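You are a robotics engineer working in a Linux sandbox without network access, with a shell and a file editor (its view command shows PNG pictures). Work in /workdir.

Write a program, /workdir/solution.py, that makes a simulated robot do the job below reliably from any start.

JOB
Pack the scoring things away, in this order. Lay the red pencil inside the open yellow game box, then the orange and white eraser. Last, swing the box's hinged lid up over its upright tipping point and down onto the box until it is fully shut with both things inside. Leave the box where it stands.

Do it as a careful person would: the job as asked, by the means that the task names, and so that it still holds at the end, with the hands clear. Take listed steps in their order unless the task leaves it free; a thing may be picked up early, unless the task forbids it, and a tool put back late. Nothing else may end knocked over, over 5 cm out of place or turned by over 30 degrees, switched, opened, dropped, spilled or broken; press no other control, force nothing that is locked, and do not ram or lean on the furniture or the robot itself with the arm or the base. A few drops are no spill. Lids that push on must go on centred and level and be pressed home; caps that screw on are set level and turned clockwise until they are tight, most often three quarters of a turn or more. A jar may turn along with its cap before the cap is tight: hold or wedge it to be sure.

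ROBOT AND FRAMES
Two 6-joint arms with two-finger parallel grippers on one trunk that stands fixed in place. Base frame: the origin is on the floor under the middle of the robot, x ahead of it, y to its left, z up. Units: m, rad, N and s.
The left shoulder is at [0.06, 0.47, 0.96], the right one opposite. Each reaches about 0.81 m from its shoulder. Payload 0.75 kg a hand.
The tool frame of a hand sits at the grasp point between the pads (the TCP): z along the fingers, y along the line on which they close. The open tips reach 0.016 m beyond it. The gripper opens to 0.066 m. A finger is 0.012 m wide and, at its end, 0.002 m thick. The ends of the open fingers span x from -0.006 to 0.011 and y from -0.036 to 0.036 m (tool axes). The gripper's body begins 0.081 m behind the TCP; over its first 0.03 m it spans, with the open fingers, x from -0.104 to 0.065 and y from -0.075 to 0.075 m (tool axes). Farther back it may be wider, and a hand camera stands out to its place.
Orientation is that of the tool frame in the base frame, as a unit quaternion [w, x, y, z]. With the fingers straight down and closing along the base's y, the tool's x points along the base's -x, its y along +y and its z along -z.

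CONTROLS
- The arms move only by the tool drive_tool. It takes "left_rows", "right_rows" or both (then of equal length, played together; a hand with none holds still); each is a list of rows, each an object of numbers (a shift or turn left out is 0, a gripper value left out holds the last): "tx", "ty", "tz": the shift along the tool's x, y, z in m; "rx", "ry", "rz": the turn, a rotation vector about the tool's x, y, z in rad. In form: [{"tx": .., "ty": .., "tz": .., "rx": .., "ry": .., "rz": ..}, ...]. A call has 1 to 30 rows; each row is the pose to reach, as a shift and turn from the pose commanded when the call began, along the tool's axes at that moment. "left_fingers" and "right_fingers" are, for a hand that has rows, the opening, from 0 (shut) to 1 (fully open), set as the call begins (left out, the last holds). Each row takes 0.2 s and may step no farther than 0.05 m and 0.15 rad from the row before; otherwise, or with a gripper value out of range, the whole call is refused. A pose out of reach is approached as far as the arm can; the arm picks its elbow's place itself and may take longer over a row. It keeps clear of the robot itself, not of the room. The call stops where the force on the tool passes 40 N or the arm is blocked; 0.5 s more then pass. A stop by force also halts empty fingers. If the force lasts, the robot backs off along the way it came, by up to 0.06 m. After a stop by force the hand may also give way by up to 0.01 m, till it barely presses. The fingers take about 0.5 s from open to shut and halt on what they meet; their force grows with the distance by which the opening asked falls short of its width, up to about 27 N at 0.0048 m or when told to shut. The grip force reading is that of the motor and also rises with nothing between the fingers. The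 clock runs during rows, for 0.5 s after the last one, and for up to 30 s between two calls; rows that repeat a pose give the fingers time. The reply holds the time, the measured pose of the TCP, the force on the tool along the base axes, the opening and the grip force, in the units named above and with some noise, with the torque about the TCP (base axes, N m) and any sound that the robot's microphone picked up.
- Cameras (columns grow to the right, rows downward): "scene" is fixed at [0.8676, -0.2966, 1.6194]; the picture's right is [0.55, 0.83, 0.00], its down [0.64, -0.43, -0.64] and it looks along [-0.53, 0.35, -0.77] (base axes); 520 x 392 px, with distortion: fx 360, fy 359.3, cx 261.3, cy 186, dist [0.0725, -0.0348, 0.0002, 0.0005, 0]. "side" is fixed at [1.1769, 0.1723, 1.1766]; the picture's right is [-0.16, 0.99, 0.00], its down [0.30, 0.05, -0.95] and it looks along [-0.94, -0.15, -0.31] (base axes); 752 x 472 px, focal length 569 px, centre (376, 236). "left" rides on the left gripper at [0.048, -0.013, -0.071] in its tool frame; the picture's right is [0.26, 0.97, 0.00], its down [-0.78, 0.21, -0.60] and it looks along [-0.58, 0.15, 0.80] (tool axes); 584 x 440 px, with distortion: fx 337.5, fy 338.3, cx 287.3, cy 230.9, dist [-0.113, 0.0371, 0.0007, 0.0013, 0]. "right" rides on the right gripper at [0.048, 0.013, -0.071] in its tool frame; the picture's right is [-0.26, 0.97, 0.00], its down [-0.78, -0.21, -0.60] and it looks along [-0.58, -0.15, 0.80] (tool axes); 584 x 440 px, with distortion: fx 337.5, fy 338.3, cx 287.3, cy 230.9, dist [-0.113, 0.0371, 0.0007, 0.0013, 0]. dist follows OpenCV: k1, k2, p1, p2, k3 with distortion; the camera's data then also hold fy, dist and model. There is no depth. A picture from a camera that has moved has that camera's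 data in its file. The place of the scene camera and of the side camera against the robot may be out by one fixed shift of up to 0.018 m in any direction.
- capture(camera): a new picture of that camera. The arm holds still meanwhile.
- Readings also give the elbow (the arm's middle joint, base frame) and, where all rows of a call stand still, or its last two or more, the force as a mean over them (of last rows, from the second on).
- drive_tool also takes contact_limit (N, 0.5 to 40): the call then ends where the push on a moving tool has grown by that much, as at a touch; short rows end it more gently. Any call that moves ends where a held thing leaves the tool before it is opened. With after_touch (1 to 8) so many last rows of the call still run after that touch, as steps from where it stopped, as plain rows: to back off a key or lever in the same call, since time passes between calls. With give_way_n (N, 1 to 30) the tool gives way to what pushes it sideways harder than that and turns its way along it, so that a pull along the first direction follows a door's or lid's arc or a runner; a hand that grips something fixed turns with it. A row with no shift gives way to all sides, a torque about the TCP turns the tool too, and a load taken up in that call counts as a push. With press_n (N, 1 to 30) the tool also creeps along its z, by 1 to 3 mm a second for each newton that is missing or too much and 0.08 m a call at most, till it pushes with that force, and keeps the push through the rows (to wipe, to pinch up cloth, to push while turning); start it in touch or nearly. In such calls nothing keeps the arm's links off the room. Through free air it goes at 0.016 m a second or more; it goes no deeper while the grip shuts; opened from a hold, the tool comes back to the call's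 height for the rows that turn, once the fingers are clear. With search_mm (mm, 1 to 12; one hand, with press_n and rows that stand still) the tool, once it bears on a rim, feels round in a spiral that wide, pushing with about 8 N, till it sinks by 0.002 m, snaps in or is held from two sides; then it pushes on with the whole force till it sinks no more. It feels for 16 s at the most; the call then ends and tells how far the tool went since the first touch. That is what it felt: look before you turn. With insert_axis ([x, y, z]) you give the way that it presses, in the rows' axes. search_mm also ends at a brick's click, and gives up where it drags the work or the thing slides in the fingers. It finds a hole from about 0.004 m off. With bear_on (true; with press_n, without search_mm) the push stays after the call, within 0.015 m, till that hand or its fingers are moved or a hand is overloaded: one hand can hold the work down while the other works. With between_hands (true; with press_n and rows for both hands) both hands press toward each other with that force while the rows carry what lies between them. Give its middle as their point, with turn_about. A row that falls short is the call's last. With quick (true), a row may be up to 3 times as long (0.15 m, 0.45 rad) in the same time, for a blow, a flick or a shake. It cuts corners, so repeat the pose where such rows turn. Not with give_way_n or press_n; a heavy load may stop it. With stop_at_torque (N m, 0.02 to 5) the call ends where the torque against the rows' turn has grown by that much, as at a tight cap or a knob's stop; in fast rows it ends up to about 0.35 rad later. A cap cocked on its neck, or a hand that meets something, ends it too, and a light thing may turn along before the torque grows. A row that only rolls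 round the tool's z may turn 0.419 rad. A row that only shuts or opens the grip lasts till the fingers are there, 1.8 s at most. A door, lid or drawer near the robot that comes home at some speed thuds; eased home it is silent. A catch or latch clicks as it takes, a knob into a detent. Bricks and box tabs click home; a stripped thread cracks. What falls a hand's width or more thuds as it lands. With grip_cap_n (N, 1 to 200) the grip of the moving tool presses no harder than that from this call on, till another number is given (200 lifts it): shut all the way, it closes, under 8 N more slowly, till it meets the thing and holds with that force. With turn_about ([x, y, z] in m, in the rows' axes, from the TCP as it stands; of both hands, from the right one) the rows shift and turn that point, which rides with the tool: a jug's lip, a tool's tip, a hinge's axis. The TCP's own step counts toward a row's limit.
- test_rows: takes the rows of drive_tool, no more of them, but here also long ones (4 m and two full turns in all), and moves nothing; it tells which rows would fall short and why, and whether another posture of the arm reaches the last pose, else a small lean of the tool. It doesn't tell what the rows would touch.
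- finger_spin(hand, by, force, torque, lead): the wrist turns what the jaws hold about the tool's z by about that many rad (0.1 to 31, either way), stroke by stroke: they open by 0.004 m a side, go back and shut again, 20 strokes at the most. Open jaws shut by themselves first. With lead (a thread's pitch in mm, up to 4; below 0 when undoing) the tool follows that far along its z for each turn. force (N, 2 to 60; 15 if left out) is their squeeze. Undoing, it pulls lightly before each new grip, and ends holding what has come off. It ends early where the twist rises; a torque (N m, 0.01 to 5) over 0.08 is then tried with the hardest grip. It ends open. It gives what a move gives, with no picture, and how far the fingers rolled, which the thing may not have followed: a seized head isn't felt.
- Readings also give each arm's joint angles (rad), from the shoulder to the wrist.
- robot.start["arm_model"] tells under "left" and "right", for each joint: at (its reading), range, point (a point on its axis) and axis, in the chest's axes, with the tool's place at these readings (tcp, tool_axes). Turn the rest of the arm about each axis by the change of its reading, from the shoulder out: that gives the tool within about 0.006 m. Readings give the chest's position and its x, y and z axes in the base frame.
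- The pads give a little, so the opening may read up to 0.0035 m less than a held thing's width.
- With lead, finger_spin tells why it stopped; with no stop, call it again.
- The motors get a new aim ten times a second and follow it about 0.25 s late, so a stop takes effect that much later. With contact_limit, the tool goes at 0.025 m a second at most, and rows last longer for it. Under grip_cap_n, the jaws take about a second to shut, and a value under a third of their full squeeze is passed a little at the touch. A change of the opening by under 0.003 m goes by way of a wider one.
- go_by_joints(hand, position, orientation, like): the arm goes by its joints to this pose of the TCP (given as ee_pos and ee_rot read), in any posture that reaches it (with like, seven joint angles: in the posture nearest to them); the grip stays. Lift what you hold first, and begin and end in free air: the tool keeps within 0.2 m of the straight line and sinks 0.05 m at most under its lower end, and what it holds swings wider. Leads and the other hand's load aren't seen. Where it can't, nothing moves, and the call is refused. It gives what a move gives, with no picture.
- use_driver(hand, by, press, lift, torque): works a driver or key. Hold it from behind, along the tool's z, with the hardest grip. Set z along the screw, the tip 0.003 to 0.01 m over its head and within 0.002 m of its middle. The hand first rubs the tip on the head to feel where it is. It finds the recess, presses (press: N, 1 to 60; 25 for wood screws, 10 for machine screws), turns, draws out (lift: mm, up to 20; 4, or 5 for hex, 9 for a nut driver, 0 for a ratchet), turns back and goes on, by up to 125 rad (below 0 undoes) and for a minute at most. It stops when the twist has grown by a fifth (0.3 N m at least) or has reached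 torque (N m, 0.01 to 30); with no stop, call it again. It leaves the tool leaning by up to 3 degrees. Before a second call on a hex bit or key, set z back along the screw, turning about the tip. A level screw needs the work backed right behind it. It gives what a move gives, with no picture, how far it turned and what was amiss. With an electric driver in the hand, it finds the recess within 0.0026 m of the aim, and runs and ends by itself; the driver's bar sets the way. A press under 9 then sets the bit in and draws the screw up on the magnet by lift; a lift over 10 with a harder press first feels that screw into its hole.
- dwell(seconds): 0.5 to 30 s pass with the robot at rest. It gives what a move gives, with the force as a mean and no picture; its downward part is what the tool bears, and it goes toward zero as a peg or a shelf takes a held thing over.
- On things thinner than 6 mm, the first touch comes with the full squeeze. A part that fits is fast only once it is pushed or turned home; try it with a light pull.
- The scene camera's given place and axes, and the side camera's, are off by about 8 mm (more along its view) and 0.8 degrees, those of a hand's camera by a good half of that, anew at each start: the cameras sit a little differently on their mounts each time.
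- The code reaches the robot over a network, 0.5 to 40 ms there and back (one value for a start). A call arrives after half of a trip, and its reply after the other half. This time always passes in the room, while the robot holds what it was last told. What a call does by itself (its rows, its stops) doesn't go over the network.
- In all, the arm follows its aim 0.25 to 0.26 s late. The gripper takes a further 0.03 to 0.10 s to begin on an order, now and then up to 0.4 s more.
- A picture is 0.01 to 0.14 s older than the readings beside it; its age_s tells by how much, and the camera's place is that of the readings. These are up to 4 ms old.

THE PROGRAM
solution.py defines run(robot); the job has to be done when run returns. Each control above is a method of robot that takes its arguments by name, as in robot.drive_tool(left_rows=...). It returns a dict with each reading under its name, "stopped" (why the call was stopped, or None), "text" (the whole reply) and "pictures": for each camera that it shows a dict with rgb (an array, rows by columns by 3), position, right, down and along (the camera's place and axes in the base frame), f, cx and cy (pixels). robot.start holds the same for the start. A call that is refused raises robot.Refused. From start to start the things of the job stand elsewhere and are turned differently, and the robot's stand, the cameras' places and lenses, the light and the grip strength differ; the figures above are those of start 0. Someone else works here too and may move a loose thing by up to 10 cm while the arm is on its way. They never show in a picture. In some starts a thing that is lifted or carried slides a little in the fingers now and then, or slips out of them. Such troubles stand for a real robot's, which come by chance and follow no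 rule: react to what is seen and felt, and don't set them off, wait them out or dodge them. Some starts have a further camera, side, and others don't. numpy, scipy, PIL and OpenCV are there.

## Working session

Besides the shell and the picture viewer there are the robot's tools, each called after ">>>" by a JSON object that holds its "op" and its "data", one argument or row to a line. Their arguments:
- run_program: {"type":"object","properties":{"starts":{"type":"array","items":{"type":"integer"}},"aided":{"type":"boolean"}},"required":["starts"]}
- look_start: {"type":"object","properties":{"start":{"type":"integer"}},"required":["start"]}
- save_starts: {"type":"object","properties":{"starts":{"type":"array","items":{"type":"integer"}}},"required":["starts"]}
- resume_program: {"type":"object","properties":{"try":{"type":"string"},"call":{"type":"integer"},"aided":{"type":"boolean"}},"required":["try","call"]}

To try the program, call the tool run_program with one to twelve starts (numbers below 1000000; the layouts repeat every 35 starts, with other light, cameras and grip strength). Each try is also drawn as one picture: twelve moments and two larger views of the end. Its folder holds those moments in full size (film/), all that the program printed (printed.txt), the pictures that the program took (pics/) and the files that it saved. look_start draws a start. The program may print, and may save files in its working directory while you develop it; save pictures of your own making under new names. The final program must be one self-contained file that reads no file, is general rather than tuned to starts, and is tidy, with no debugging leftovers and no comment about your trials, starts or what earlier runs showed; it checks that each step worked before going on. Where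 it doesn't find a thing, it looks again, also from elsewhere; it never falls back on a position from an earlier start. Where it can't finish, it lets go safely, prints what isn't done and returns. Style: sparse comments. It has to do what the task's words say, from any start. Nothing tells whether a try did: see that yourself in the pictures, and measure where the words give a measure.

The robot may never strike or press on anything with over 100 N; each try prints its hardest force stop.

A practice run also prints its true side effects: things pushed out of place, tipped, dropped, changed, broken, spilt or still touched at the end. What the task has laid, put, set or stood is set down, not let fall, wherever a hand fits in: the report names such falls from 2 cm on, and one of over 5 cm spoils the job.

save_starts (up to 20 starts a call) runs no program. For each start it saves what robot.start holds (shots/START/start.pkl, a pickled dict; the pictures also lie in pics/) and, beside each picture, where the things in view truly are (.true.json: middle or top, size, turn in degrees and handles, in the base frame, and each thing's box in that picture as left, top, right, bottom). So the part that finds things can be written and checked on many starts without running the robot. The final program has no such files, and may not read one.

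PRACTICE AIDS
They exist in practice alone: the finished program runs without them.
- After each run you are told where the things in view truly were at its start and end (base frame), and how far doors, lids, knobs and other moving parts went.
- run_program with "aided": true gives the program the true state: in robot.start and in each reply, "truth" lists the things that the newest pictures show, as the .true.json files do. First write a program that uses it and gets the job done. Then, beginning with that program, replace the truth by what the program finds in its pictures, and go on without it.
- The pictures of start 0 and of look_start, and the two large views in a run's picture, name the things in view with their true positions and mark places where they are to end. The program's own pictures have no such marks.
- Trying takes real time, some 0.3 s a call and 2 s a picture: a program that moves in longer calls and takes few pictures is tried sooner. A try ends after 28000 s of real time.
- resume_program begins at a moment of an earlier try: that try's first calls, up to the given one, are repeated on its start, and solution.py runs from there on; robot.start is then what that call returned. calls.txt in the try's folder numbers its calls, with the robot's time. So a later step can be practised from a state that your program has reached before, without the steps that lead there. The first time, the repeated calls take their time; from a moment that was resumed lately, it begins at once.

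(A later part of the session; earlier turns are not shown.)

View /workdir/dev/z.png

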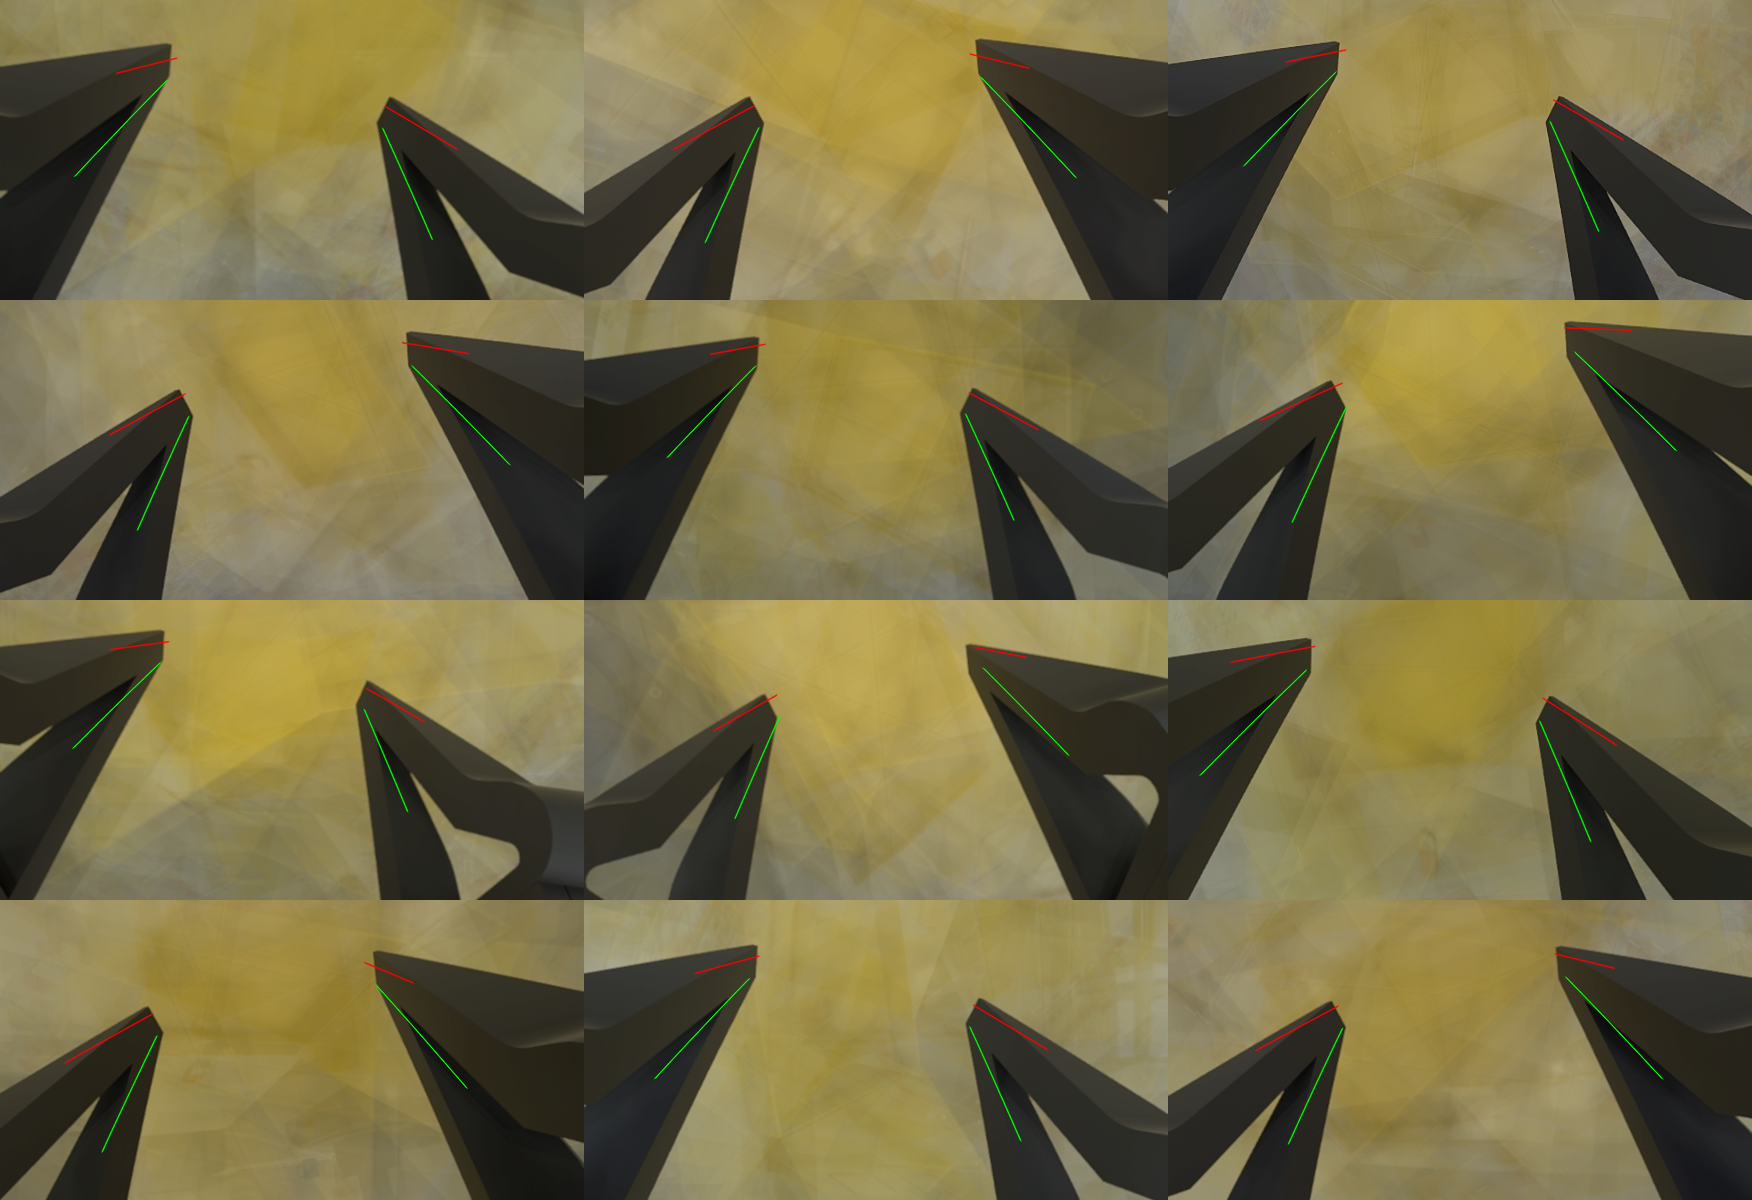

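```bash
cd /workdir; wc -l src/*.py; cat src/a_kin.py src/b_cam.py src/c_model.py
```

```text
  153 src/a_kin.py
   67 src/b_cam.py
   73 src/c_model.py
  143 src/d_edges.py
   93 src/e_world.py
   69 src/f_things.py
   71 src/m_arm.py
  669 total
from collections import namedtuple

import cv2
import numpy as np
from scipy.spatial.transform import Rotation

UP = np.array([0.0, 0.0, 1.0])
UPPER, FORE, HAND_LEN, CRANK = 0.3058, 0.3, 0.1998, 0.196
TOOL_AT_ZERO = np.array([[0.0, 0, 1], [0, 1, 0], [-1, 0, 0]])


def unit(v):
    v = np.asarray(v, float)
    return v / np.maximum(np.linalg.norm(v, axis=-1, keepdims=True), 1e-12)


def wrap(a):
    return (a + np.pi) % (2 * np.pi) - np.pi


def ramp(x, a, b):
    return np.clip((x - a) / (b - a), 0, 1)


def rot(vec):
    return Rotation.from_rotvec(np.reshape(vec, (-1, 3))).as_matrix().reshape(np.shape(vec) + (3,))


def rotvec(R):
    return Rotation.from_matrix(R).as_rotvec()


def axis_rot(axis, a):
    a = np.asarray(a, float)
    i, j = (axis + 1) % 3, (axis + 2) % 3
    R = np.zeros(a.shape + (3, 3))
    R[..., axis, axis] = 1
    R[..., i, i] = R[..., j, j] = np.cos(a)
    R[..., j, i] = np.sin(a)
    R[..., i, j] = -np.sin(a)
    return R


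def pose(R, p):
    R, p = np.asarray(R, float), np.asarray(p, float)
    T = np.zeros(np.broadcast_shapes(R.shape[:-2], p.shape[:-1]) + (4, 4))
    T[..., :3, :3], T[..., :3, 3], T[..., 3, 3] = R, p, 1
    return T


def inv(T):
    Rt = np.swapaxes(T[..., :3, :3], -1, -2)
    return pose(Rt, -(Rt @ T[..., :3, 3:])[..., 0])


def apply(T, pts):
    return np.asarray(pts, float) @ np.swapaxes(T[..., :3, :3], -1, -2) + (
        T[..., None, :3, 3] if T.ndim > 2 else T[:3, 3])


def shifted(T, d):
    return pose(T[..., :3, :3], T[..., :3, 3] + d)


def nudged(T, twist):
    return T @ pose(rot(twist[..., :3]), twist[..., 3:6])


def twist_of(T):
    return np.r_[rotvec(T[:3, :3]), T[:3, 3]]


def aimed(z, y, p):
    """Pose at p with this z axis and its y axis as near as can be to y."""
    z = unit(z)
    x = unit(np.cross(y, z))
    return pose(np.stack([x, np.cross(z, x), np.broadcast_to(z, x.shape)], -1), p)


def flat(x, y, yaw, z):
    return pose(axis_rot(2, yaw), np.stack(np.broadcast_arrays(x, y, z), -1))


def combinations(*values):
    return [g.ravel() for g in np.meshgrid(*values, indexing="ij")]


def between(A, B, s):
    turn = rotvec(A[:3, :3].T @ B[:3, :3])
    s = np.asarray(s, float)[..., None]
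    return pose(A[:3, :3] @ rot(s * turn), A[:3, 3] + s * (B[:3, 3] - A[:3, 3]))


def gap(A, B):
    return np.linalg.norm(A[:3, 3] - B[:3, 3]), np.linalg.norm(rotvec(A[:3, :3].T @ B[:3, :3]))


class Chain:
    """Kinematics of one arm. Joints: waist, shoulder, elbow, roll, pitch, roll."""

    REAL = [0, 1, 3, 4, 5, 6]

    def __init__(self, start, side):
        model = start["arm_model"][side]
        self.shoulder = np.add(start["chest position"], model["point"][1])
        mirror = np.sign(model["axis"][0][2])
        self.sign = np.array([mirror, 1, 1, mirror, 1, mirror])
        self.low, self.high = np.array(model["range"])[self.REAL].T
        # A straight elbow or wrist is singular.
        self.low[2], self.low[4] = CRANK + 0.2, 0.15

    def from_reading(self, angles):
        return np.array(angles)[self.REAL] * self.sign

    def links(self, q):
        """Tool pose, elbow and wrist."""
        yaw = axis_rot(2, q[..., 0])
        elbow = self.shoulder + UPPER * (yaw @ axis_rot(1, q[..., 1] + CRANK))[..., 2]
        fore = yaw @ axis_rot(1, q[..., 1] + q[..., 2] - np.pi / 2)
        wrist = elbow + FORE * fore[..., 0]
        R = fore @ axis_rot(0, q[..., 3]) @ axis_rot(1, q[..., 4]) @ axis_rot(0, q[..., 5]) @ TOOL_AT_ZERO
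        return pose(R, wrist + HAND_LEN * R[..., 2]), elbow, wrist

    def fk(self, q):
        return self.links(q)[0]

    def axes(self, q):
        """Direction of each joint's axis and a point on it."""
        T, elbow, wrist = self.links(q)
        yaw = axis_rot(2, q[0])
        fore = yaw @ axis_rot(1, q[1] + q[2] - np.pi / 2) @ axis_rot(0, q[3])
        return (np.array([UP, yaw[:, 1], yaw[:, 1], fore[:, 0], fore[:, 1], T[:3, 2]]),
                np.array([self.shoulder, self.shoulder, elbow, wrist, wrist, wrist]))

    def gravity(self, q):
        along, at = self.axes(q)
        weights = [(7.8, 0.3 * at[1] + 0.7 * at[2], 2), (7.4, 0.4 * at[2] + 0.6 * at[3], 3),
                   (7.8, apply(self.fk(q), [-0.012, 0, -0.11]), 6)]
        return sum(w * (np.cross(p - at, -UP) * along).sum(1) * (np.arange(6) < n) for w, p, n in weights)

    def ik(self, T):
        """Elbow-up joints for a pose, and how far they stay within reach and range (below 0: not)."""
        w = T[..., :3, 3] - HAND_LEN * T[..., :3, 2] - self.shoulder
        r, d = np.hypot(w[..., 0], w[..., 1]), np.linalg.norm(w, axis=-1)
        bend = np.arccos(np.clip((d * d - UPPER ** 2 - FORE ** 2) / (2 * UPPER * FORE), -1, 1))
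        q0 = np.arctan2(w[..., 1], w[..., 0])
        q1 = np.arctan2(r, w[..., 2]) - np.arctan2(FORE * np.sin(bend), UPPER + FORE * np.cos(bend)) - CRANK
        q2 = bend + CRANK
        fore = axis_rot(2, q0) @ axis_rot(1, q1 + q2 - np.pi / 2)
        M = np.swapaxes(fore, -1, -2) @ T[..., :3, :3] @ TOOL_AT_ZERO.T
        q = np.stack([q0, q1, q2, np.arctan2(M[..., 1, 0], -M[..., 2, 0]), np.arccos(np.clip(M[..., 0, 0], -1, 1)),
                      np.arctan2(M[..., 0, 1], M[..., 0, 2])], -1)
        return q, np.minimum(q - self.low, self.high - q).min(-1)


class View:
    """A picture with its lens, its camera's pose and the pixels that the arms cover."""

    def __init__(self, name, pic, joints=None):
        self.name, self.joints, self.rgb = name, joints, pic["rgb"]
        self.h, self.w = self.rgb.shape[:2]
        self.f = np.array([pic["f"], pic.get("fy", pic["f"])])
        self.c = np.array([pic["cx"], pic["cy"]])
        self.dist = np.array(pic.get("dist", np.zeros(5)), float)
        axes = np.stack([pic["right"], pic["down"], pic["along"]], 1)
        self.T = self.given = pose(Rotation.from_matrix(axes).as_matrix(), pic["position"])
        self.log = blur(np.log(self.rgb.astype(np.float32) + 20), 0.7)
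        self.covered = np.zeros((self.h, self.w), np.float32)

    def project(self, pts, T=None):
        """Pixels of points, and whether each lies in the picture."""
        T = self.T if T is None else T
        p = (pts - T[..., None, :3, 3]) @ T[..., :3, :3]
        z = np.maximum(p[..., 2], 1e-3)
        x, y = p[..., 0] / z, p[..., 1] / z
        r2 = np.minimum(x * x + y * y, 2.0)
        k1, k2, p1, p2, k3 = self.dist
        k = 1 + r2 * (k1 + r2 * (k2 + r2 * k3))
        u = (x * k + 2 * p1 * x * y + p2 * (r2 + 2 * x * x)) * self.f[0] + self.c[0]
        v = (y * k + 2 * p2 * x * y + p1 * (r2 + 2 * y * y)) * self.f[1] + self.c[1]
        inside = (r2 < 2.0) & (p[..., 2] > 0.01) & (u > 1) & (u < self.w - 2) & (v > 1) & (v < self.h - 2)
        return np.clip(np.stack([u, v], -1), -1e4, 1e4), inside

    def sees(self, pts, T=None):
        px, inside = self.project(pts, T)
        return px, inside & (lookup(self.covered, px) < 0.5)

    def cover_balls(self, centres, radii):
        depth = (centres - self.T[:3, 3]) @ self.T[:3, 2]
        for px, z, r in zip(self.project(centres)[0], depth, radii):
            if z > 2 * r:
                cv2.circle(self.covered, tuple(int(a) for a in px), int(self.f[0] * r / z) + 2, 1.0, -1)

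    def cover_fingers(self, mount, balls):
        near = np.zeros((self.h, self.w), np.uint8)
        for finger in (balls[balls[:, 1] > 0], balls[balls[:, 1] < 0]):
            pts = np.concatenate([finger[:, :3] + finger[:, 3:] * d for d in np.r_[np.eye(3), -np.eye(3)]])
            p = apply(inv(mount), pts)
            px = p[:, :2] / np.maximum(p[:, 2:], 0.004) * self.f * 0.95 + self.c
            cv2.fillConvexPoly(near, cv2.convexHull(px.astype(np.int32)), 1)
        dark = np.ptp(self.log, axis=-1) < 0.3
        dark &= self.log.mean(-1) < np.percentile(self.log.mean(-1)[near > 0], 70) + 0.25
        self.covered[grown(near, 4) | grown(grown(near, 30) & dark, 4)] = 1


def lookup(img, px):
    """Bilinear samples of an image at any array of pixel places."""
    rows = np.asarray(px, np.float32).reshape(-1, 2)
    n = len(rows)
    rows = np.concatenate([rows, np.zeros((1024 - n % 1024, 2), np.float32)]).reshape(-1, 1024, 2)
    out = cv2.remap(img, rows, None, cv2.INTER_LINEAR, borderMode=cv2.BORDER_REPLICATE)
    return out.reshape((-1,) + img.shape[2:])[:n].reshape(px.shape[:-1] + img.shape[2:])


def blur(img, sigma):
    return cv2.GaussianBlur(img, (0, 0), sigma)


def grown(mask, px):
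    return cv2.dilate(mask.astype(np.uint8), cv2.getStructuringElement(cv2.MORPH_ELLIPSE, (2 * px + 1,) * 2)) > 0


# The box's frame lies on the table under the middle of the hinge, x toward the front wall.
TABLE = 0.74
BOX_L, BOX_W, BOX_H, WALL, FLOOR = 0.28, 0.2, 0.035, 0.0025, 0.004
HINGE_Z, LID_L, FLAP, FLAP_AT = 0.037, 0.2855, 0.0145, 0.2805
WIDE_OPEN, PROPPED = np.radians(150), np.radians(100)
MAX_GAP, TIP_Z, PAD_X = 0.066, 0.016, 0.0022
SIDES = {"left": 1, "right": -1}


def lid_frame(angle):
    """Lid in the box's frame: x from the hinge to the free edge, z out of its printed face."""
    return pose(axis_rot(1, -np.asarray(angle)), [0, 0, HINGE_Z])


def finger_balls(opening):
    balls = []
    for s in (1, -1):
        for t in (0.015, 0.1, 0.21, 0.34, 0.48, 0.64, 0.82, 1.0):
            r = 0.0012 + 0.009 * t
            balls += [[PAD_X + k * (0.004 + 0.023 * t - r), s * (opening / 2 + 0.007 * t + r), TIP_Z - 0.068 * t, r]
                      for k in (1, -1)]
    return np.array(balls)


def body_balls(side, opening):
    s = -SIDES[side]
    balls = [[x, k * (opening / 2 + 0.016), -0.068, 0.012] for x in (-0.008, 0.01) for k in (1, -1)]
    balls += [[x, y, -0.088, 0.016] for x in (-0.011, 0.009) for y in np.linspace(-0.064, 0.064, 7)]
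    balls += [[-0.08, y, -0.114, 0.029] for y in (-0.007, 0.007)]
    balls += [[0, 0, -0.118, 0.032], [-0.045, 0, -0.125, 0.02], [0.053, s * 0.014, -0.081, 0.014],
              [0.033, s * 0.007, -0.088, 0.008], [0, 0, -0.155, 0.042], [0, 0, -HAND_LEN, 0.042]]
    return np.array(balls)


def limb_balls(chain, elbow, wrist):
    fore = wrist[..., None, :] + np.linspace(0.14, 1, 7)[:, None] * (elbow - wrist)[..., None, :]
    upper = elbow[..., None, :] + np.array([0.2, 0.4, 0.6])[:, None] * (chain.shoulder - elbow)[..., None, :]
    return np.concatenate([fore, upper], -2), np.full(10, 0.04)


def slab(T, low, high):
    low, high = np.array(low, float), np.array(high, float)
    return T @ pose(np.eye(3), (low + high) / 2), (high - low) / 2


def slab_distance(pts, solid):
    T, half = solid
    d = np.abs((pts - T[..., None, :3, 3]) @ T[..., :3, :3]) - half
    out = np.maximum(d, 0)
    return np.sqrt(np.einsum("...i,...i", out, out)) + np.minimum(d.max(-1), 0)


def wall_slabs(B):
    w = BOX_W / 2
    return [slab(B, [0, -w, 0], [WALL, w, BOX_H]), slab(B, [BOX_L - WALL, -w, 0], [BOX_L, w, BOX_H]),
            slab(B, [0, -w, 0], [BOX_L, WALL - w, BOX_H]), slab(B, [0, w - WALL, 0], [BOX_L, w, BOX_H])]


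def lid_slabs(B, angle):
    T, w = B @ lid_frame(angle), BOX_W / 2
    return [slab(T, [0, -w, -0.001], [LID_L, w, 0.001]),
            slab(T, [FLAP_AT - 0.001, 0.004 - w, -FLAP], [FLAP_AT + 0.001, w - 0.004, 0])]


def inside_by(pts, B):
    """How far points lie inside the tray's outline (below 0: outside)."""
    d = np.abs((pts - B[:3, 3]) @ B[:3, :2] - [BOX_L / 2, 0]) - [BOX_L / 2, BOX_W / 2]
    return -np.hypot(np.maximum(d[..., 0], 0), np.maximum(d[..., 1], 0)) - np.minimum(d.max(-1), 0)


STAND = slab(np.eye(4), [-0.3, -0.62, 0.78], [0.17, 0.62, 0.833])
```

```bash
cd /workdir; cat src/d_edges.py src/e_world.py
```

```text
Fit = namedtuple("Fit", "score match count change spread")


def blocked(eye, pts, solids):
    """Whether the line of sight to each point passes through one of the solids."""
    out = np.zeros(np.broadcast_shapes(np.shape(eye), pts.shape)[:-1], bool)
    for T, half in solids:
        o = (eye - T[:3, 3]) @ T[:3, :3]
        d = (pts - T[:3, 3]) @ T[:3, :3] - o
        d = np.where(np.abs(d) < 1e-9, 1e-9, d)
        a, b = (-half - o) / d, (half - o) / d
        enter, leave = np.minimum(a, b).max(-1), np.maximum(a, b).min(-1)
        out |= (enter < leave) & (enter < 1) & (leave > 0)
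    return out


def along_segments(segments, count):
    a, b = np.array(segments, float).transpose(1, 0, 2)
    s = (np.arange(count) + 0.5) / count
    return (a[:, None] + s[:, None] * (b - a)[:, None]).reshape(-1, 3), np.repeat(unit(b - a), count, 0)


def ring(x0, x1, w, z):
    c = [[x0, -w, z], [x1, -w, z], [x1, w, z], [x0, w, z]]
    return [(c[i], c[(i + 1) % 4]) for i in range(4)]


def box_outline(angle, count):
    """Points and directions on the edges of the tray and the lid, in the box's frame."""
    w, L = BOX_W / 2, lid_frame(angle)
    tray = ring(0, BOX_L, w, BOX_H) + ring(0, BOX_L, w, 0) + ring(WALL, BOX_L - WALL, w - WALL, FLOOR + 0.0007)
    lid = ring(0, LID_L, w + 0.0005, -0.0005)[:3] + [([FLAP_AT, 0.01 - w, -FLAP], [FLAP_AT, w - 0.01, -FLAP])]
    return along_segments(tray + [apply(L, edge) for edge in lid], count)


def unhidden(eye, pts, angle):
    lid = slab(lid_frame(angle), [0.003, 0.002 - BOX_W / 2, 0], [FLAP_AT, BOX_W / 2 - 0.002, 0.0002])
    walls = [(T, half - 0.0003) for T, half in wall_slabs(np.eye(4))]
    return ~blocked(eye, pts + 0.003 * unit(eye - pts), walls + [lid])


def edge_field(view):
    """Directions of the edges on and beside yellow, as doubled angles of near unit length."""
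    r, g, b = np.moveaxis(blur(view.rgb.astype(np.float32), 1.0), -1, 0) + 4
    yellow = ramp(1 - b / g, 0.15, 0.35) * ramp(g / r, 0.5, 0.6) * ramp(g / r, 1.15, 1.05) * ramp(r, 25, 45)
    weight = cv2.dilate(yellow, np.ones((5, 5))) * (1 - view.covered)
    gx, gy = cv2.Sobel(view.log, -1, 1, 0, scale=0.125), cv2.Sobel(view.log, -1, 0, 1, scale=0.125)
    xx, yy, xy = (gx * gx).sum(-1), (gy * gy).sum(-1), (gx * gy).sum(-1)
    return (np.stack([xx - yy, 2 * xy], -1) * (weight / (xx + yy + 0.04 ** 2))[..., None]).astype(np.float32)


def edge_normals(view, pts, along, T):
    t = unit(view.project(pts + 0.002 * along, T)[0] - view.project(pts, T)[0])
    return np.stack([-t[..., 1], t[..., 0]], -1)


def field_score(view, field, pts, normals, T):
    px, inside = view.project(pts, T)
    f, nx, ny = lookup(field, px), normals[..., 0], normals[..., 1]
    return ((f[..., 0] * (nx * nx - ny * ny) + f[..., 1] * 2 * nx * ny) * inside).sum(-1)


def nearest_edges(img, px, n, spread, faint=0.02):
    """For each point, the offset along its normal to the likeliest image edge, and its weight."""
    reach = int(np.ceil(2.5 * spread)) + 2
    s = np.arange(-reach, reach + 1)
    t = np.stack([n[:, 1], -n[:, 0]], -1)
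    grid = px[:, None, None] + s[:, None, None] * n[:, None, None] + np.arange(-3, 4, 1.5)[:, None] * t[:, None, None]
    profile = lookup(img, grid).mean(2)
    m = np.linalg.norm(profile[:, 2:] - profile[:, :-2], axis=-1) / 2
    a, b, c = m[:, :-2], m[:, 1:-1], m[:, 2:]
    at = s[2:-2] + np.clip((a - c) / np.minimum(2 * (a + c - 2 * b), -1e-9), -0.5, 0.5)
    strength = np.where((b >= a) & (b > c), b * b / (b * b + faint ** 2), 0)
    like = strength * (0.6 + 0.4 * b / (b + 4 * faint)) * np.exp(-0.5 * (at / spread) ** 2)
    k = like.argmax(1)
    i = np.arange(len(k))
    return at[i, k], like[i, k]


def refine_outline(view, camera, angle, prior, y):
    """Fits y, a twist of the camera (in the box's frame) and a turn of the lid, to the picture's edges."""
    stiffness = np.linalg.inv(prior)
    for spread in (7, 5, 4, 3, 2.5, 2, 1.5, 1.3, 1.3):
        T = nudged(camera, y)
        pts, along = box_outline(angle + y[6], 32)
        px, ok = view.sees(pts, T)
        ok &= unhidden(T[:3, 3], pts, angle + y[6])
        if ok.sum() < 12:
            return None
        pts, px, n = pts[ok], px[ok], edge_normals(view, pts[ok], along[ok], T)
        offset, weight = nearest_edges(view.log, px, n, spread)
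        moved = list(view.project(pts, nudged(camera, y[:6] + 1e-5 * np.eye(6)))[0])
        moved.append(view.project(box_outline(angle + y[6] + 1e-5, 32)[0][ok], T)[0])
        J = ((np.array(moved) - px) * n).sum(-1).T / 1e-5
        pull = J.T * weight / (1.5 * spread) ** 2
        y = y + np.linalg.solve(pull @ J + stiffness, pull @ offset - stiffness @ y)
    score = weight.sum() - 0.3 * len(weight) - 0.5 * y @ stiffness @ y
    return Fit(score, weight.mean(), len(weight), y, np.linalg.inv(0.5 * pull @ J + stiffness))


def fit_outline(view, camera, angle, prior, rng, tries=4):
    field = blur(edge_field(view), 3)
    guesses = np.r_[np.zeros((1, 7)), rng.normal(size=(2400, 7)) @ np.linalg.cholesky(prior).T * 1.2]
    guesses[:, 6] = np.round(guesses[:, 6] / 0.03) * 0.03
    scores = -0.05 * (guesses @ np.linalg.inv(prior) * guesses).sum(1)
    for turn in np.unique(guesses[:, 6]):
        pts, along = box_outline(angle + turn, 10)
        ok = unhidden(camera[:3, 3], pts, angle + turn)
        pick = guesses[:, 6] == turn
        normals = edge_normals(view, pts[ok], along[ok], camera)
        scores[pick] += field_score(view, field, pts[ok], normals, nudged(camera, guesses[pick]))
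    marks = apply(inv(nudged(camera, guesses)), box_outline(angle, 1)[0])
    marks = unit(marks) * view.f[0]
    fits = []
    for _ in range(tries):
        i = scores.argmax()
        fits.append(refine_outline(view, camera, angle, prior, guesses[i]))
        scores[np.linalg.norm(marks - marks[i], axis=-1).mean(1) < 6] = -np.inf
    return max(filter(None, fits), default=None, key=lambda fit: fit.score)


def box_candidates(views, angle, count):
    """Likeliest places (x, y, heading) of the box on the whole table, best first."""
    x, y = combinations(np.arange(0.26, 0.76, 0.016), np.arange(-0.4, 0.4, 0.016))
    headings = np.arange(0, 2 * np.pi, np.pi / 36)
    pts, along = box_outline(angle, 6)
    places = np.array([[x - BOX_L / 2 * np.cos(a), y - BOX_L / 2 * np.sin(a), 0 * x + a] for a in headings])
    places = places.transpose(0, 2, 1)
    scores = np.zeros(places.shape[:2])
    for view in views:
        field = blur(edge_field(view), 2.5)
        for i, place in enumerate(places):
            T = inv(flat(*place.T, TABLE)) @ view.T
            ok = unhidden(T[:, :3, 3].mean(0), pts, angle)
            scores[i] += field_score(view, field, pts[ok], edge_normals(view, pts[ok], along[ok], T), T)
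    places, scores, found = places.reshape(-1, 3), scores.ravel(), []
    for _ in range(count):
        found.append(places[scores.argmax()])
        d = places - found[-1]
        scores[(np.hypot(d[:, 0], d[:, 1]) < 0.03) & (np.abs(wrap(d[:, 2])) < 0.2)] = -np.inf
    return found


class World:
    """Kalman estimate of the box, its lid, and the errors of the cameras and the arms' joints."""

    SLOTS = {"box": np.arange(4), "scene": np.arange(4, 10), "side": np.arange(10, 16),
             "left": np.arange(16, 28), "right": np.arange(28, 40)}

    def __init__(self, chains):
        self.chains, self.rng = chains, np.random.default_rng(0)
        self.x = np.zeros(40)
        self.x[3] = WIDE_OPEN
        fixed = [0.01] * 3 + [0.011] * 3
        arm = [0.02, 0.015, 0.015, 0.05, 0.035, 0.035] + [0.006] * 3 + [0.004] * 3
        self.P = np.diag(np.square([0.015, 0.015, 0.06, 0.04] + 2 * fixed + 2 * arm))
        for side, chain in chains.items():
            # Over the table, the fingertips lie within some millimetres of their reading.
            q = chain.ik(aimed(-UP, [0, 1, 0], [0.45, 0.2 * SIDES[side], TABLE + 0.05]))[0]
            self.correct(self.tip_slope(side, q), np.zeros(3), 0.005)

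    @property
    def box(self):
        return flat(*self.x[:3], TABLE)

    @property
    def lid(self):
        return self.x[3]

    def solids(self):
        return wall_slabs(self.box) + lid_slabs(self.box, self.lid)

    def offsets(self, side):
        return self.x[self.SLOTS[side][:6]]

    def tip_slope(self, side, q):
        along, at = self.chains[side].axes(q)
        J = np.zeros((3, 40))
        J[:, self.SLOTS[side][:6]] = np.cross(along, apply(self.chains[side].fk(q), [0, 0, TIP_Z]) - at).T
        return J

    def correct(self, J, error, sigma):
        gain = self.P @ J.T @ np.linalg.inv(J @ self.P @ J.T + sigma ** 2 * np.eye(len(J)))
        self.x, self.P = self.x + gain @ error, self.P - gain @ J @ self.P

    def loosen(self, shift=0.0, turn=0.0, lid=0.0):
        self.P[:4, :4] += np.diag(np.square([shift, shift, turn, lid]))

    def set_box(self, slots, values, sigmas):
        self.x[slots] = values
        self.P[slots, :] = self.P[:, slots] = 0
        self.P[slots, slots] = np.square(sigmas)

    def camera(self, view, x):
        error = x[self.SLOTS[view.name]]
        if view.name not in SIDES:
            return nudged(view.given, error)
        fk = self.chains[view.name].fk
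        return nudged(fk(view.joints + error[:6]) @ inv(fk(view.joints)) @ view.given, error[6:])

    def observe(self, view, tries=4):
        """Takes in what a picture shows of the box and sets the picture's pose. Returns the fit if it is good."""
        def in_box(x):
            return inv(flat(*x[:3], TABLE)) @ self.camera(view, x)

        camera, J = in_box(self.x), np.zeros((7, 40))
        for i in np.r_[0:3, self.SLOTS[view.name]]:
            J[:6, i] = twist_of(inv(camera) @ in_box(self.x + 1e-5 * np.eye(40)[i])) / 1e-5
        J[6, 3] = 1
        noise = [0.009] * 3 + [0.002] * 3 if view.name in SIDES else [0.0015] * 3 + [0.001] * 3
        prior = J @ self.P @ J.T + np.diag(np.square(noise + [0.006]))
        fit = fit_outline(view, camera, self.lid, prior, self.rng, tries)
        good = fit is not None and fit.match > 0.52 and fit.score > 10
        if good:
            gain = self.P @ J.T @ np.linalg.inv(prior)
            self.x, self.P = self.x + gain @ fit.change, self.P - gain @ (prior - fit.spread) @ gain.T
        view.T = self.camera(view, self.x)
        return fit if good else None

    def find_box(self, views):
        """Searches the whole table for the box."""
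        x, P, best = self.x, self.P, (40, self.x, self.P, False)
        for view in views:
            view.T = self.camera(view, x)
        for place in box_candidates(views, self.lid, 6):
            self.x, self.P = x.copy(), P.copy()
            self.set_box([0, 1, 2], place, [0.012, 0.012, 0.05])
            score = sum(fit.score for fit in (self.observe(view, 2) for view in views) if fit)
            if score > best[0]:
                best = score, self.x, self.P, True
        _, self.x, self.P, found = best
        for view in views:
            view.T = self.camera(view, self.x)
        return found
```

```bash
cd /workdir; cat src/f_things.py src/m_arm.py; cat dev/common.py dev/truth.py dev/p1.py dev/devlib.py
```

```text
# size is the whole thing, with room for its uneven ends; paint is its red or orange part.
Kind = namedtuple("Kind", "name size paint orange openings held")
PENCIL = Kind("pencil", (0.184, 0.008, 0.008), (0.158, 0.0075, 0.007), False, (0.036, 0.024), (0.0025, 0.011))
ERASER = Kind("eraser", (0.078, 0.022, 0.012), (0.04, 0.022, 0.012), True, (0.05, 0.038), (0.008, 0.032))
Sighting = namedtuple("Sighting", "pose score seen")


def ground(world, xy):
    return TABLE + FLOOR * (inside_by(np.r_[xy[:2], 0], world.box) > 0)


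def level_grid(centre, half, step):
    x, y = (np.arange(-round(h / step), round(h / step) + 1) * step for h in half)
    return np.stack(np.broadcast_arrays(x[:, None], y, 0), -1) + centre


def background(img, radius):
    return cv2.medianBlur(np.clip(img * 80 + 100, 0, 255).astype(np.uint8), 2 * radius + 1) / np.float32(80) - 1.25


def mean_over(img, shape):
    return cv2.filter2D(img, -1, (shape / max(shape.sum(), 1)).astype(np.float32), borderType=cv2.BORDER_CONSTANT)


def match_paint(world, view, kind, centre, half, step, yaws, count=1):
    """Slides the thing's outline over a top view of the red or orange in a picture."""
    eye, centre = view.T[:3, 3], np.r_[centre[:2], ground(world, centre)]
    distance, pts = np.linalg.norm(eye - centre), level_grid(centre, half, step)
    px, seen = view.sees(pts)
    seen &= ~blocked(eye, pts, wall_slabs(world.box) + [(T, h + 0.002) for T, h in lid_slabs(world.box, world.lid)])
    r, g, b = np.moveaxis(lookup(view.log, px), -1, 0)
    excess = r - g - background(np.where(seen, r - g, 0.1), int(0.045 / step))
    red = ramp(excess, 0.06, 0.26 if kind.orange else 0.26 - 0.1 * min(distance, 1))
    if kind.orange:
        paint = red * ramp((g - b) / np.maximum(r - g, 0.2), 0.3, 0.55)
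    else:
        paint = red * ramp((g - b - background(g - b, int(0.03 / step))) / np.maximum(excess, 0.15), 0.9, 0.5)
    # Printed things have other colours close by.
    printed = grown(seen & ((r - g < -0.2) | (g - b < -0.25)), round(0.008 / step))
    inner = (seen * (paint - 0.3) / 0.7).astype(np.float32)
    outer = (seen * np.maximum(2.5 * red, 1.5 * printed)).astype(np.float32)
    length, width, height = kind.paint
    patch = level_grid(centre, [length / 2 + 0.05] * 2, step)
    blurred = round((0.002 + distance * 0.006) / step)
    shapes = [blocked(eye, patch, [slab(flat(*centre[:2], yaw, centre[2]), [-length / 2, -width / 2, -1e-4],
                                        [length / 2, width / 2, height])]) for yaw in yaws]
    scores = np.array([mean_over(inner, s) - mean_over(outer, grown(s, blurred + round(0.024 / step)) & ~grown(s, blurred))
                       for s in shapes])
    scores -= 0.05 * np.linalg.norm(pts - centre, axis=-1)
    found = []
    for _ in range(count):
        k, i, j = np.unravel_index(scores.argmax(), scores.shape)
        found.append(Sighting(flat(*pts[i, j, :2], yaws[k], centre[2]), scores[k, i, j],
                              mean_over(seen.astype(np.float32), shapes[k])[i, j]))
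        scores[:, np.linalg.norm(pts - pts[i, j], axis=-1) < 0.6 * kind.size[0]] = -1
    return found


def sightings(world, view, kind, centre=(0.5, 0.0), half=(0.38, 0.64)):
    """Where a picture shows the thing, best first."""
    found = []
    for rough in match_paint(world, view, kind, centre, half, 0.003, np.arange(0, np.pi, np.pi / 30), 2):
        if rough.score > 0.1:
            yaw = np.arctan2(rough.pose[1, 0], rough.pose[0, 0])
            turns = np.arange(0, np.pi, np.pi / 45) if kind.orange else np.linspace(-0.16, 0.16, 13)
            found += match_paint(world, view, kind, rough.pose[:3, 3], [kind.paint[0] / 2 + 0.05] * 2, 0.0015, yaw + turns)
    return sorted((s for s in found if s.score > max(0.3, 0.5 * s.seen)), key=lambda s: -s.score)


class Arm:
    """Moves one arm along joint paths, aiming ahead of its sag and friction."""

    def __init__(self, robot, readings, side):
        self.robot, self.readings, self.side = robot, readings, side
        self.chain = Chain(readings, side)
        self.aim = None
        self.way = np.zeros(6)

    def get(self, name):
        return self.readings[f"{self.side}_{name}"]

    def read_pose(self):
        w, x, y, z = self.get("ee_rot")
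        return pose(Rotation.from_quat([x, y, z, w]).as_matrix(), self.get("ee_pos"))

    def read_joints(self):
        q = self.chain.from_reading(self.get("joint angles"))
        return self.chain.ik(self.read_pose())[0] if q[4] > 0.1 else q

    def lead(self, q, way):
        load = self.chain.gravity(q)
        friction = np.array([2.6, 7, 8, 3, 3.6, 3.6]) + np.array([0, 1.65, 0, 0, 0, 0]) * load
        return 1e-3 * (0.9 * friction * way - np.array([0, 3.15, 1.9, 11, 3, 0]) * load)

    def jump(self, q):
        T = self.chain.fk(q)
        x, y, z, w = Rotation.from_matrix(T[:3, :3]).as_quat()
        reply = self.robot.go_by_joints(hand=self.side, position=T[:3, 3].tolist(), orientation=[w, x, y, z],
                                        like=self.chain.to_reading(q))
        self.readings.update(reply)
        self.aim, self.way = T, np.zeros(6)
        return reply

    def send(self, aims, **options):
        for i in range(0, len(aims), 30):
            steps = inv(self.aim) @ np.array(aims[i:i + 30])
            rows = [dict(zip(("tx", "ty", "tz", "rx", "ry", "rz"), map(float, np.r_[D[:3, 3], rotvec(D[:3, :3])])))
                    for D in steps]
            reply = self.robot.drive_tool(**{f"{self.side}_rows": rows}, **options)
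            self.readings.update(reply)
            self.aim = self.aim @ steps[-1]
            if reply["stopped"]:
                break
        return reply

    def follow(self, path, pace=0.04, rest=1, **options):
        """Runs through joint readings at so many metres a row."""
        Q = np.vstack([self.read_joints(), path])
        T = self.chain.fk(Q)
        length = np.maximum(np.linalg.norm(np.diff(T[:, :3, 3], axis=0), axis=1), np.abs(np.diff(Q, axis=0)).max(1) / 3.5)
        length = np.r_[0, np.cumsum(length + 1e-9)]
        n = int(length[-1] / pace) + 1
        speeds = np.minimum(np.minimum(np.arange(n + 1), np.arange(n + 1)[::-1]) + 1.0, 2) if n > 1 else np.ones(1)
        at = np.cumsum(speeds) / speeds.sum() * length[-1]
        aims, before, last = [], Q[0], self.aim
        for q in np.stack([np.interp(at, length, c) for c in Q.T], 1):
            turned = np.abs(q - before) > 0.0015
            self.way = np.where(turned, np.sign(q - before), self.way)
            before = np.where(turned, q, before)
            aim = self.chain.fk(q + self.lead(q, self.way))
            d, a = gap(last, aim)
            parts = int(max(d / 0.048, a / 0.145)) + 1
            aims += list(between(last, aim, np.arange(1, parts + 1) / parts))
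            last = aim
        return self.send(aims + [last] * rest, **options)

    def fingers(self, opening, rows=3, **options):
        return self.send([self.aim] * rows, **{f"{self.side}_fingers": opening / MAX_GAP}, **options)
import pickle,itertools,sys,glob,json,time
sys.path.insert(0,'/workdir/dev')
from truth import *
from scipy.optimize import least_squares
for _f in sorted(glob.glob('/workdir/src/*.py')): exec(compile(open(_f).read(),_f,'exec'))
def rd(e,k):
    w,x,y,z=e[k+'_ee_rot']; return pose(Rotation.from_quat([x,y,z,w]).as_matrix(),e[k+'_ee_pos'])
def bgr(rgb,g=0.7,S=1):
    im=(255*(rgb[:,:,::-1]/255.)**g).astype(np.uint8)
    return np.ascontiguousarray(im) if S==1 else cv2.resize(im,None,fx=S,fy=S,interpolation=cv2.INTER_CUBIC)
def seg(im,v,a,b,col=(0,255,0),S=1,T=None):
    p,ok=v.project(np.linspace(a,b,20),T); p=(p+0.5)*S-0.5
    for i in range(19):
        if ok[i] and ok[i+1]: cv2.line(im,tuple((p[i]*16).astype(int)),tuple((p[i+1]*16).astype(int)),col,1,cv2.LINE_AA,4)
def cuboid(im,v,lo,hi,M=np.eye(4),**k):
    P=apply(M,np.array(list(itertools.product(*zip(lo,hi)))))
    for i in range(8):
        for b in(1,2,4):
            if not i&b: seg(im,v,P[i],P[i|b],**k)
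def sheet(ims,n,path='/workdir/dev/z.png',size=None):
    size=size or ims[0].shape[1::-1]
    ims=[cv2.resize(i,size,interpolation=cv2.INTER_AREA) for i in ims]
    while len(ims)%n: ims.append(ims[0]*0)
    cv2.imwrite(path,np.vstack([np.hstack(ims[i:i+n]) for i in range(0,len(ims),n)]))
def trueB(t):
    c,a=boxpose(t); R=axis_rot(2,a); return pose(R,np.r_[c,0.74]-0.14*R[:,0])

def runlog(d):
    D=pickle.load(open(d+'/log.pkl','rb'))
    for e in D['log']:
        if 'file' in e: e['pic']['rgb']=np.ascontiguousarray(cv2.imread(d+'/'+e['file'])[:,:,::-1])
    return D
import pickle,json,numpy as np,glob
def load(s):
    return pickle.load(open(f'/workdir/shots/{s}/start.pkl','rb'))
def truth(s):
    t={}
    for f in glob.glob(f'/workdir/shots/{s}/pics/*.true.json'):
        for x in json.load(open(f))['things']: t.setdefault(x['name'],{}).update(x)
    return t
def boxpose(t):
    b=t['game box'];l=t['game box lid']
    c=np.array(b.get('top',b.get('centre')))[:2]
    h=np.array(l['handles'][0])[:2]
    u=(c-h)/np.linalg.norm(c-h)
    return c,np.arctan2(u[1],u[0])
exec(open('/workdir/dev/common.py').read())
np.set_printoptions(precision=1,suppress=True,linewidth=220)
def mkview(e,name,pic,chains):
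    qs={k:chains[k].ik(rd(e,k))[0] for k in SIDES}; v=View(name,pic,qs.get(name))
    for k,c in chains.items():
        T,el,wr=c.links(qs[k]); op=e[k+'_opening']
        if k==name: v.cover_fingers(inv(T)@v.given,finger_balls(op)); continue
        b=np.r_[finger_balls(op),body_balls(k,op)]; p,r=limb_balls(c,el,wr); v.cover_balls(np.r_[apply(T,b[:,:3]),p],np.r_[b[:,3]+0.005,r])
    return v
if __name__=='__main__':
  cams=sys.argv[1].split(','); out={}
  for s in range(40):
    st=load(s); ch={k:Chain(st,k) for k in SIDES}; W=World(ch); V=[mkview(st,n,st['pictures'][n],ch) for n in cams]
    t0=time.time(); ok=W.find_box(V); B=trueB(truth(s)); d=twist_of(inv(B)@W.box); F=[W.observe(v) for v in V]
    print(s,ok,'mm',d[3:5]*1e3,'deg %.1f lid %.1f'%(np.degrees(d[2]),np.degrees(W.lid)),[f and (round(f.score),round(f.match,2),f.count) for f in F],'t %.1f'%(time.time()-t0),flush=True); out[s]=(W.x,W.P)
  pickle.dump(out,open(f'dev/box_{len(cams)}.pkl','wb'))
import pickle, time, os, sys
class Dev:
    def __init__(s, robot):
        s.r=robot; s.last=dict(robot.start); s.ch={k:Chain(robot.start,k) for k in('left','right')}
        s.cmd={k:s.read(k) for k in('left','right')}; s.log=[]
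    def read(s,k):
        w,x,y,z=s.last[k+'_ee_rot']; return pose(Rotation.from_quat([x,y,z,w]).as_matrix(),s.last[k+'_ee_pos'])
    def upd(s,r):
        s.last.update(r)
        if r.get('stopped'): print('STOPPED',r['stopped'])
        return r
    def joints(s,k,T,flip=False,like=None):
        q,room=s.ch[k].ik(T,flip)
        x,y,z,w=Rotation.from_matrix(T[:3,:3]).as_quat()
        r=s.upd(s.r.go_by_joints(hand=k,position=T[:3,3].tolist(),orientation=[w,x,y,z],like=s.ch[k].to_reading(q)))
        s.cmd[k]=T; return r
    def path(s,k,Ts,step=0.02,ang=0.1,fingers=None,hold=0,**kw):
        L=[];A=s.cmd[k]
        for B in Ts:
            d,a=gap(A,B); n=max(1,int(np.ceil(max(d/step,a/ang))))
            L+=list(between(A,B,np.arange(1,n+1)/n)); A=B
        L+=[L[-1]]*hold
        for i in range(0,len(L),30):
            rows=[]
            for T in L[i:i+30]:
                D=inv(s.cmd[k])@T; v=np.r_[D[:3,3],rotvec(D[:3,:3])]
                rows.append(dict(zip(('tx','ty','tz','rx','ry','rz'),map(float,v))))
            a={k+'_rows':rows}
            if fingers is not None: a[k+'_fingers']=fingers
            r=s.upd(s.r.drive_tool(**a,**kw)); s.cmd[k]=L[i:i+30][-1]
        return r
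    def cap(s,cam,tag=None):
        r=s.upd(s.r.capture(camera=cam))
        e={k:v for k,v in s.last.items() if k not in('pictures','arm_model')}
        e['pic']=r['pictures'][cam]; e['cam']=cam; e['tag']=tag; e['cmd']=dict(s.cmd); e['pic']=dict(e['pic']); e['file']=f'c{len(s.log):03d}.png'
        cv2.imwrite(e['file'],e['pic'].pop('rgb')[:,:,::-1]); s.log.append(e)
        return r
    def save(s): pickle.dump({'start':dict(s.r.start),'log':s.log},open('log.pkl','wb'))
def frame(z,y,p):
    z=unit(z); y=unit(np.asarray(y,float)-np.dot(y,z)*z); return pose(np.stack([np.cross(y,z),y,z],1),p)
def thing(r,name):
    out={}
    for t in r['truth'] if isinstance(r['truth'],list) else r['truth']['things']:
        if t['name']==name: out.update(t)
    return out
def boxframe(r):
    l=thing(r,'game box lid'); b=thing(r,'game box'); c=np.array(b.get('top',b.get('centre')))[:2]; h=np.array(l['handles'][0])[:2]
    u=unit(np.r_[c-h,0]); return pose(np.stack([u,np.cross(UP,u),UP],1),np.r_[c-0.14*u[:2],0.74])
```

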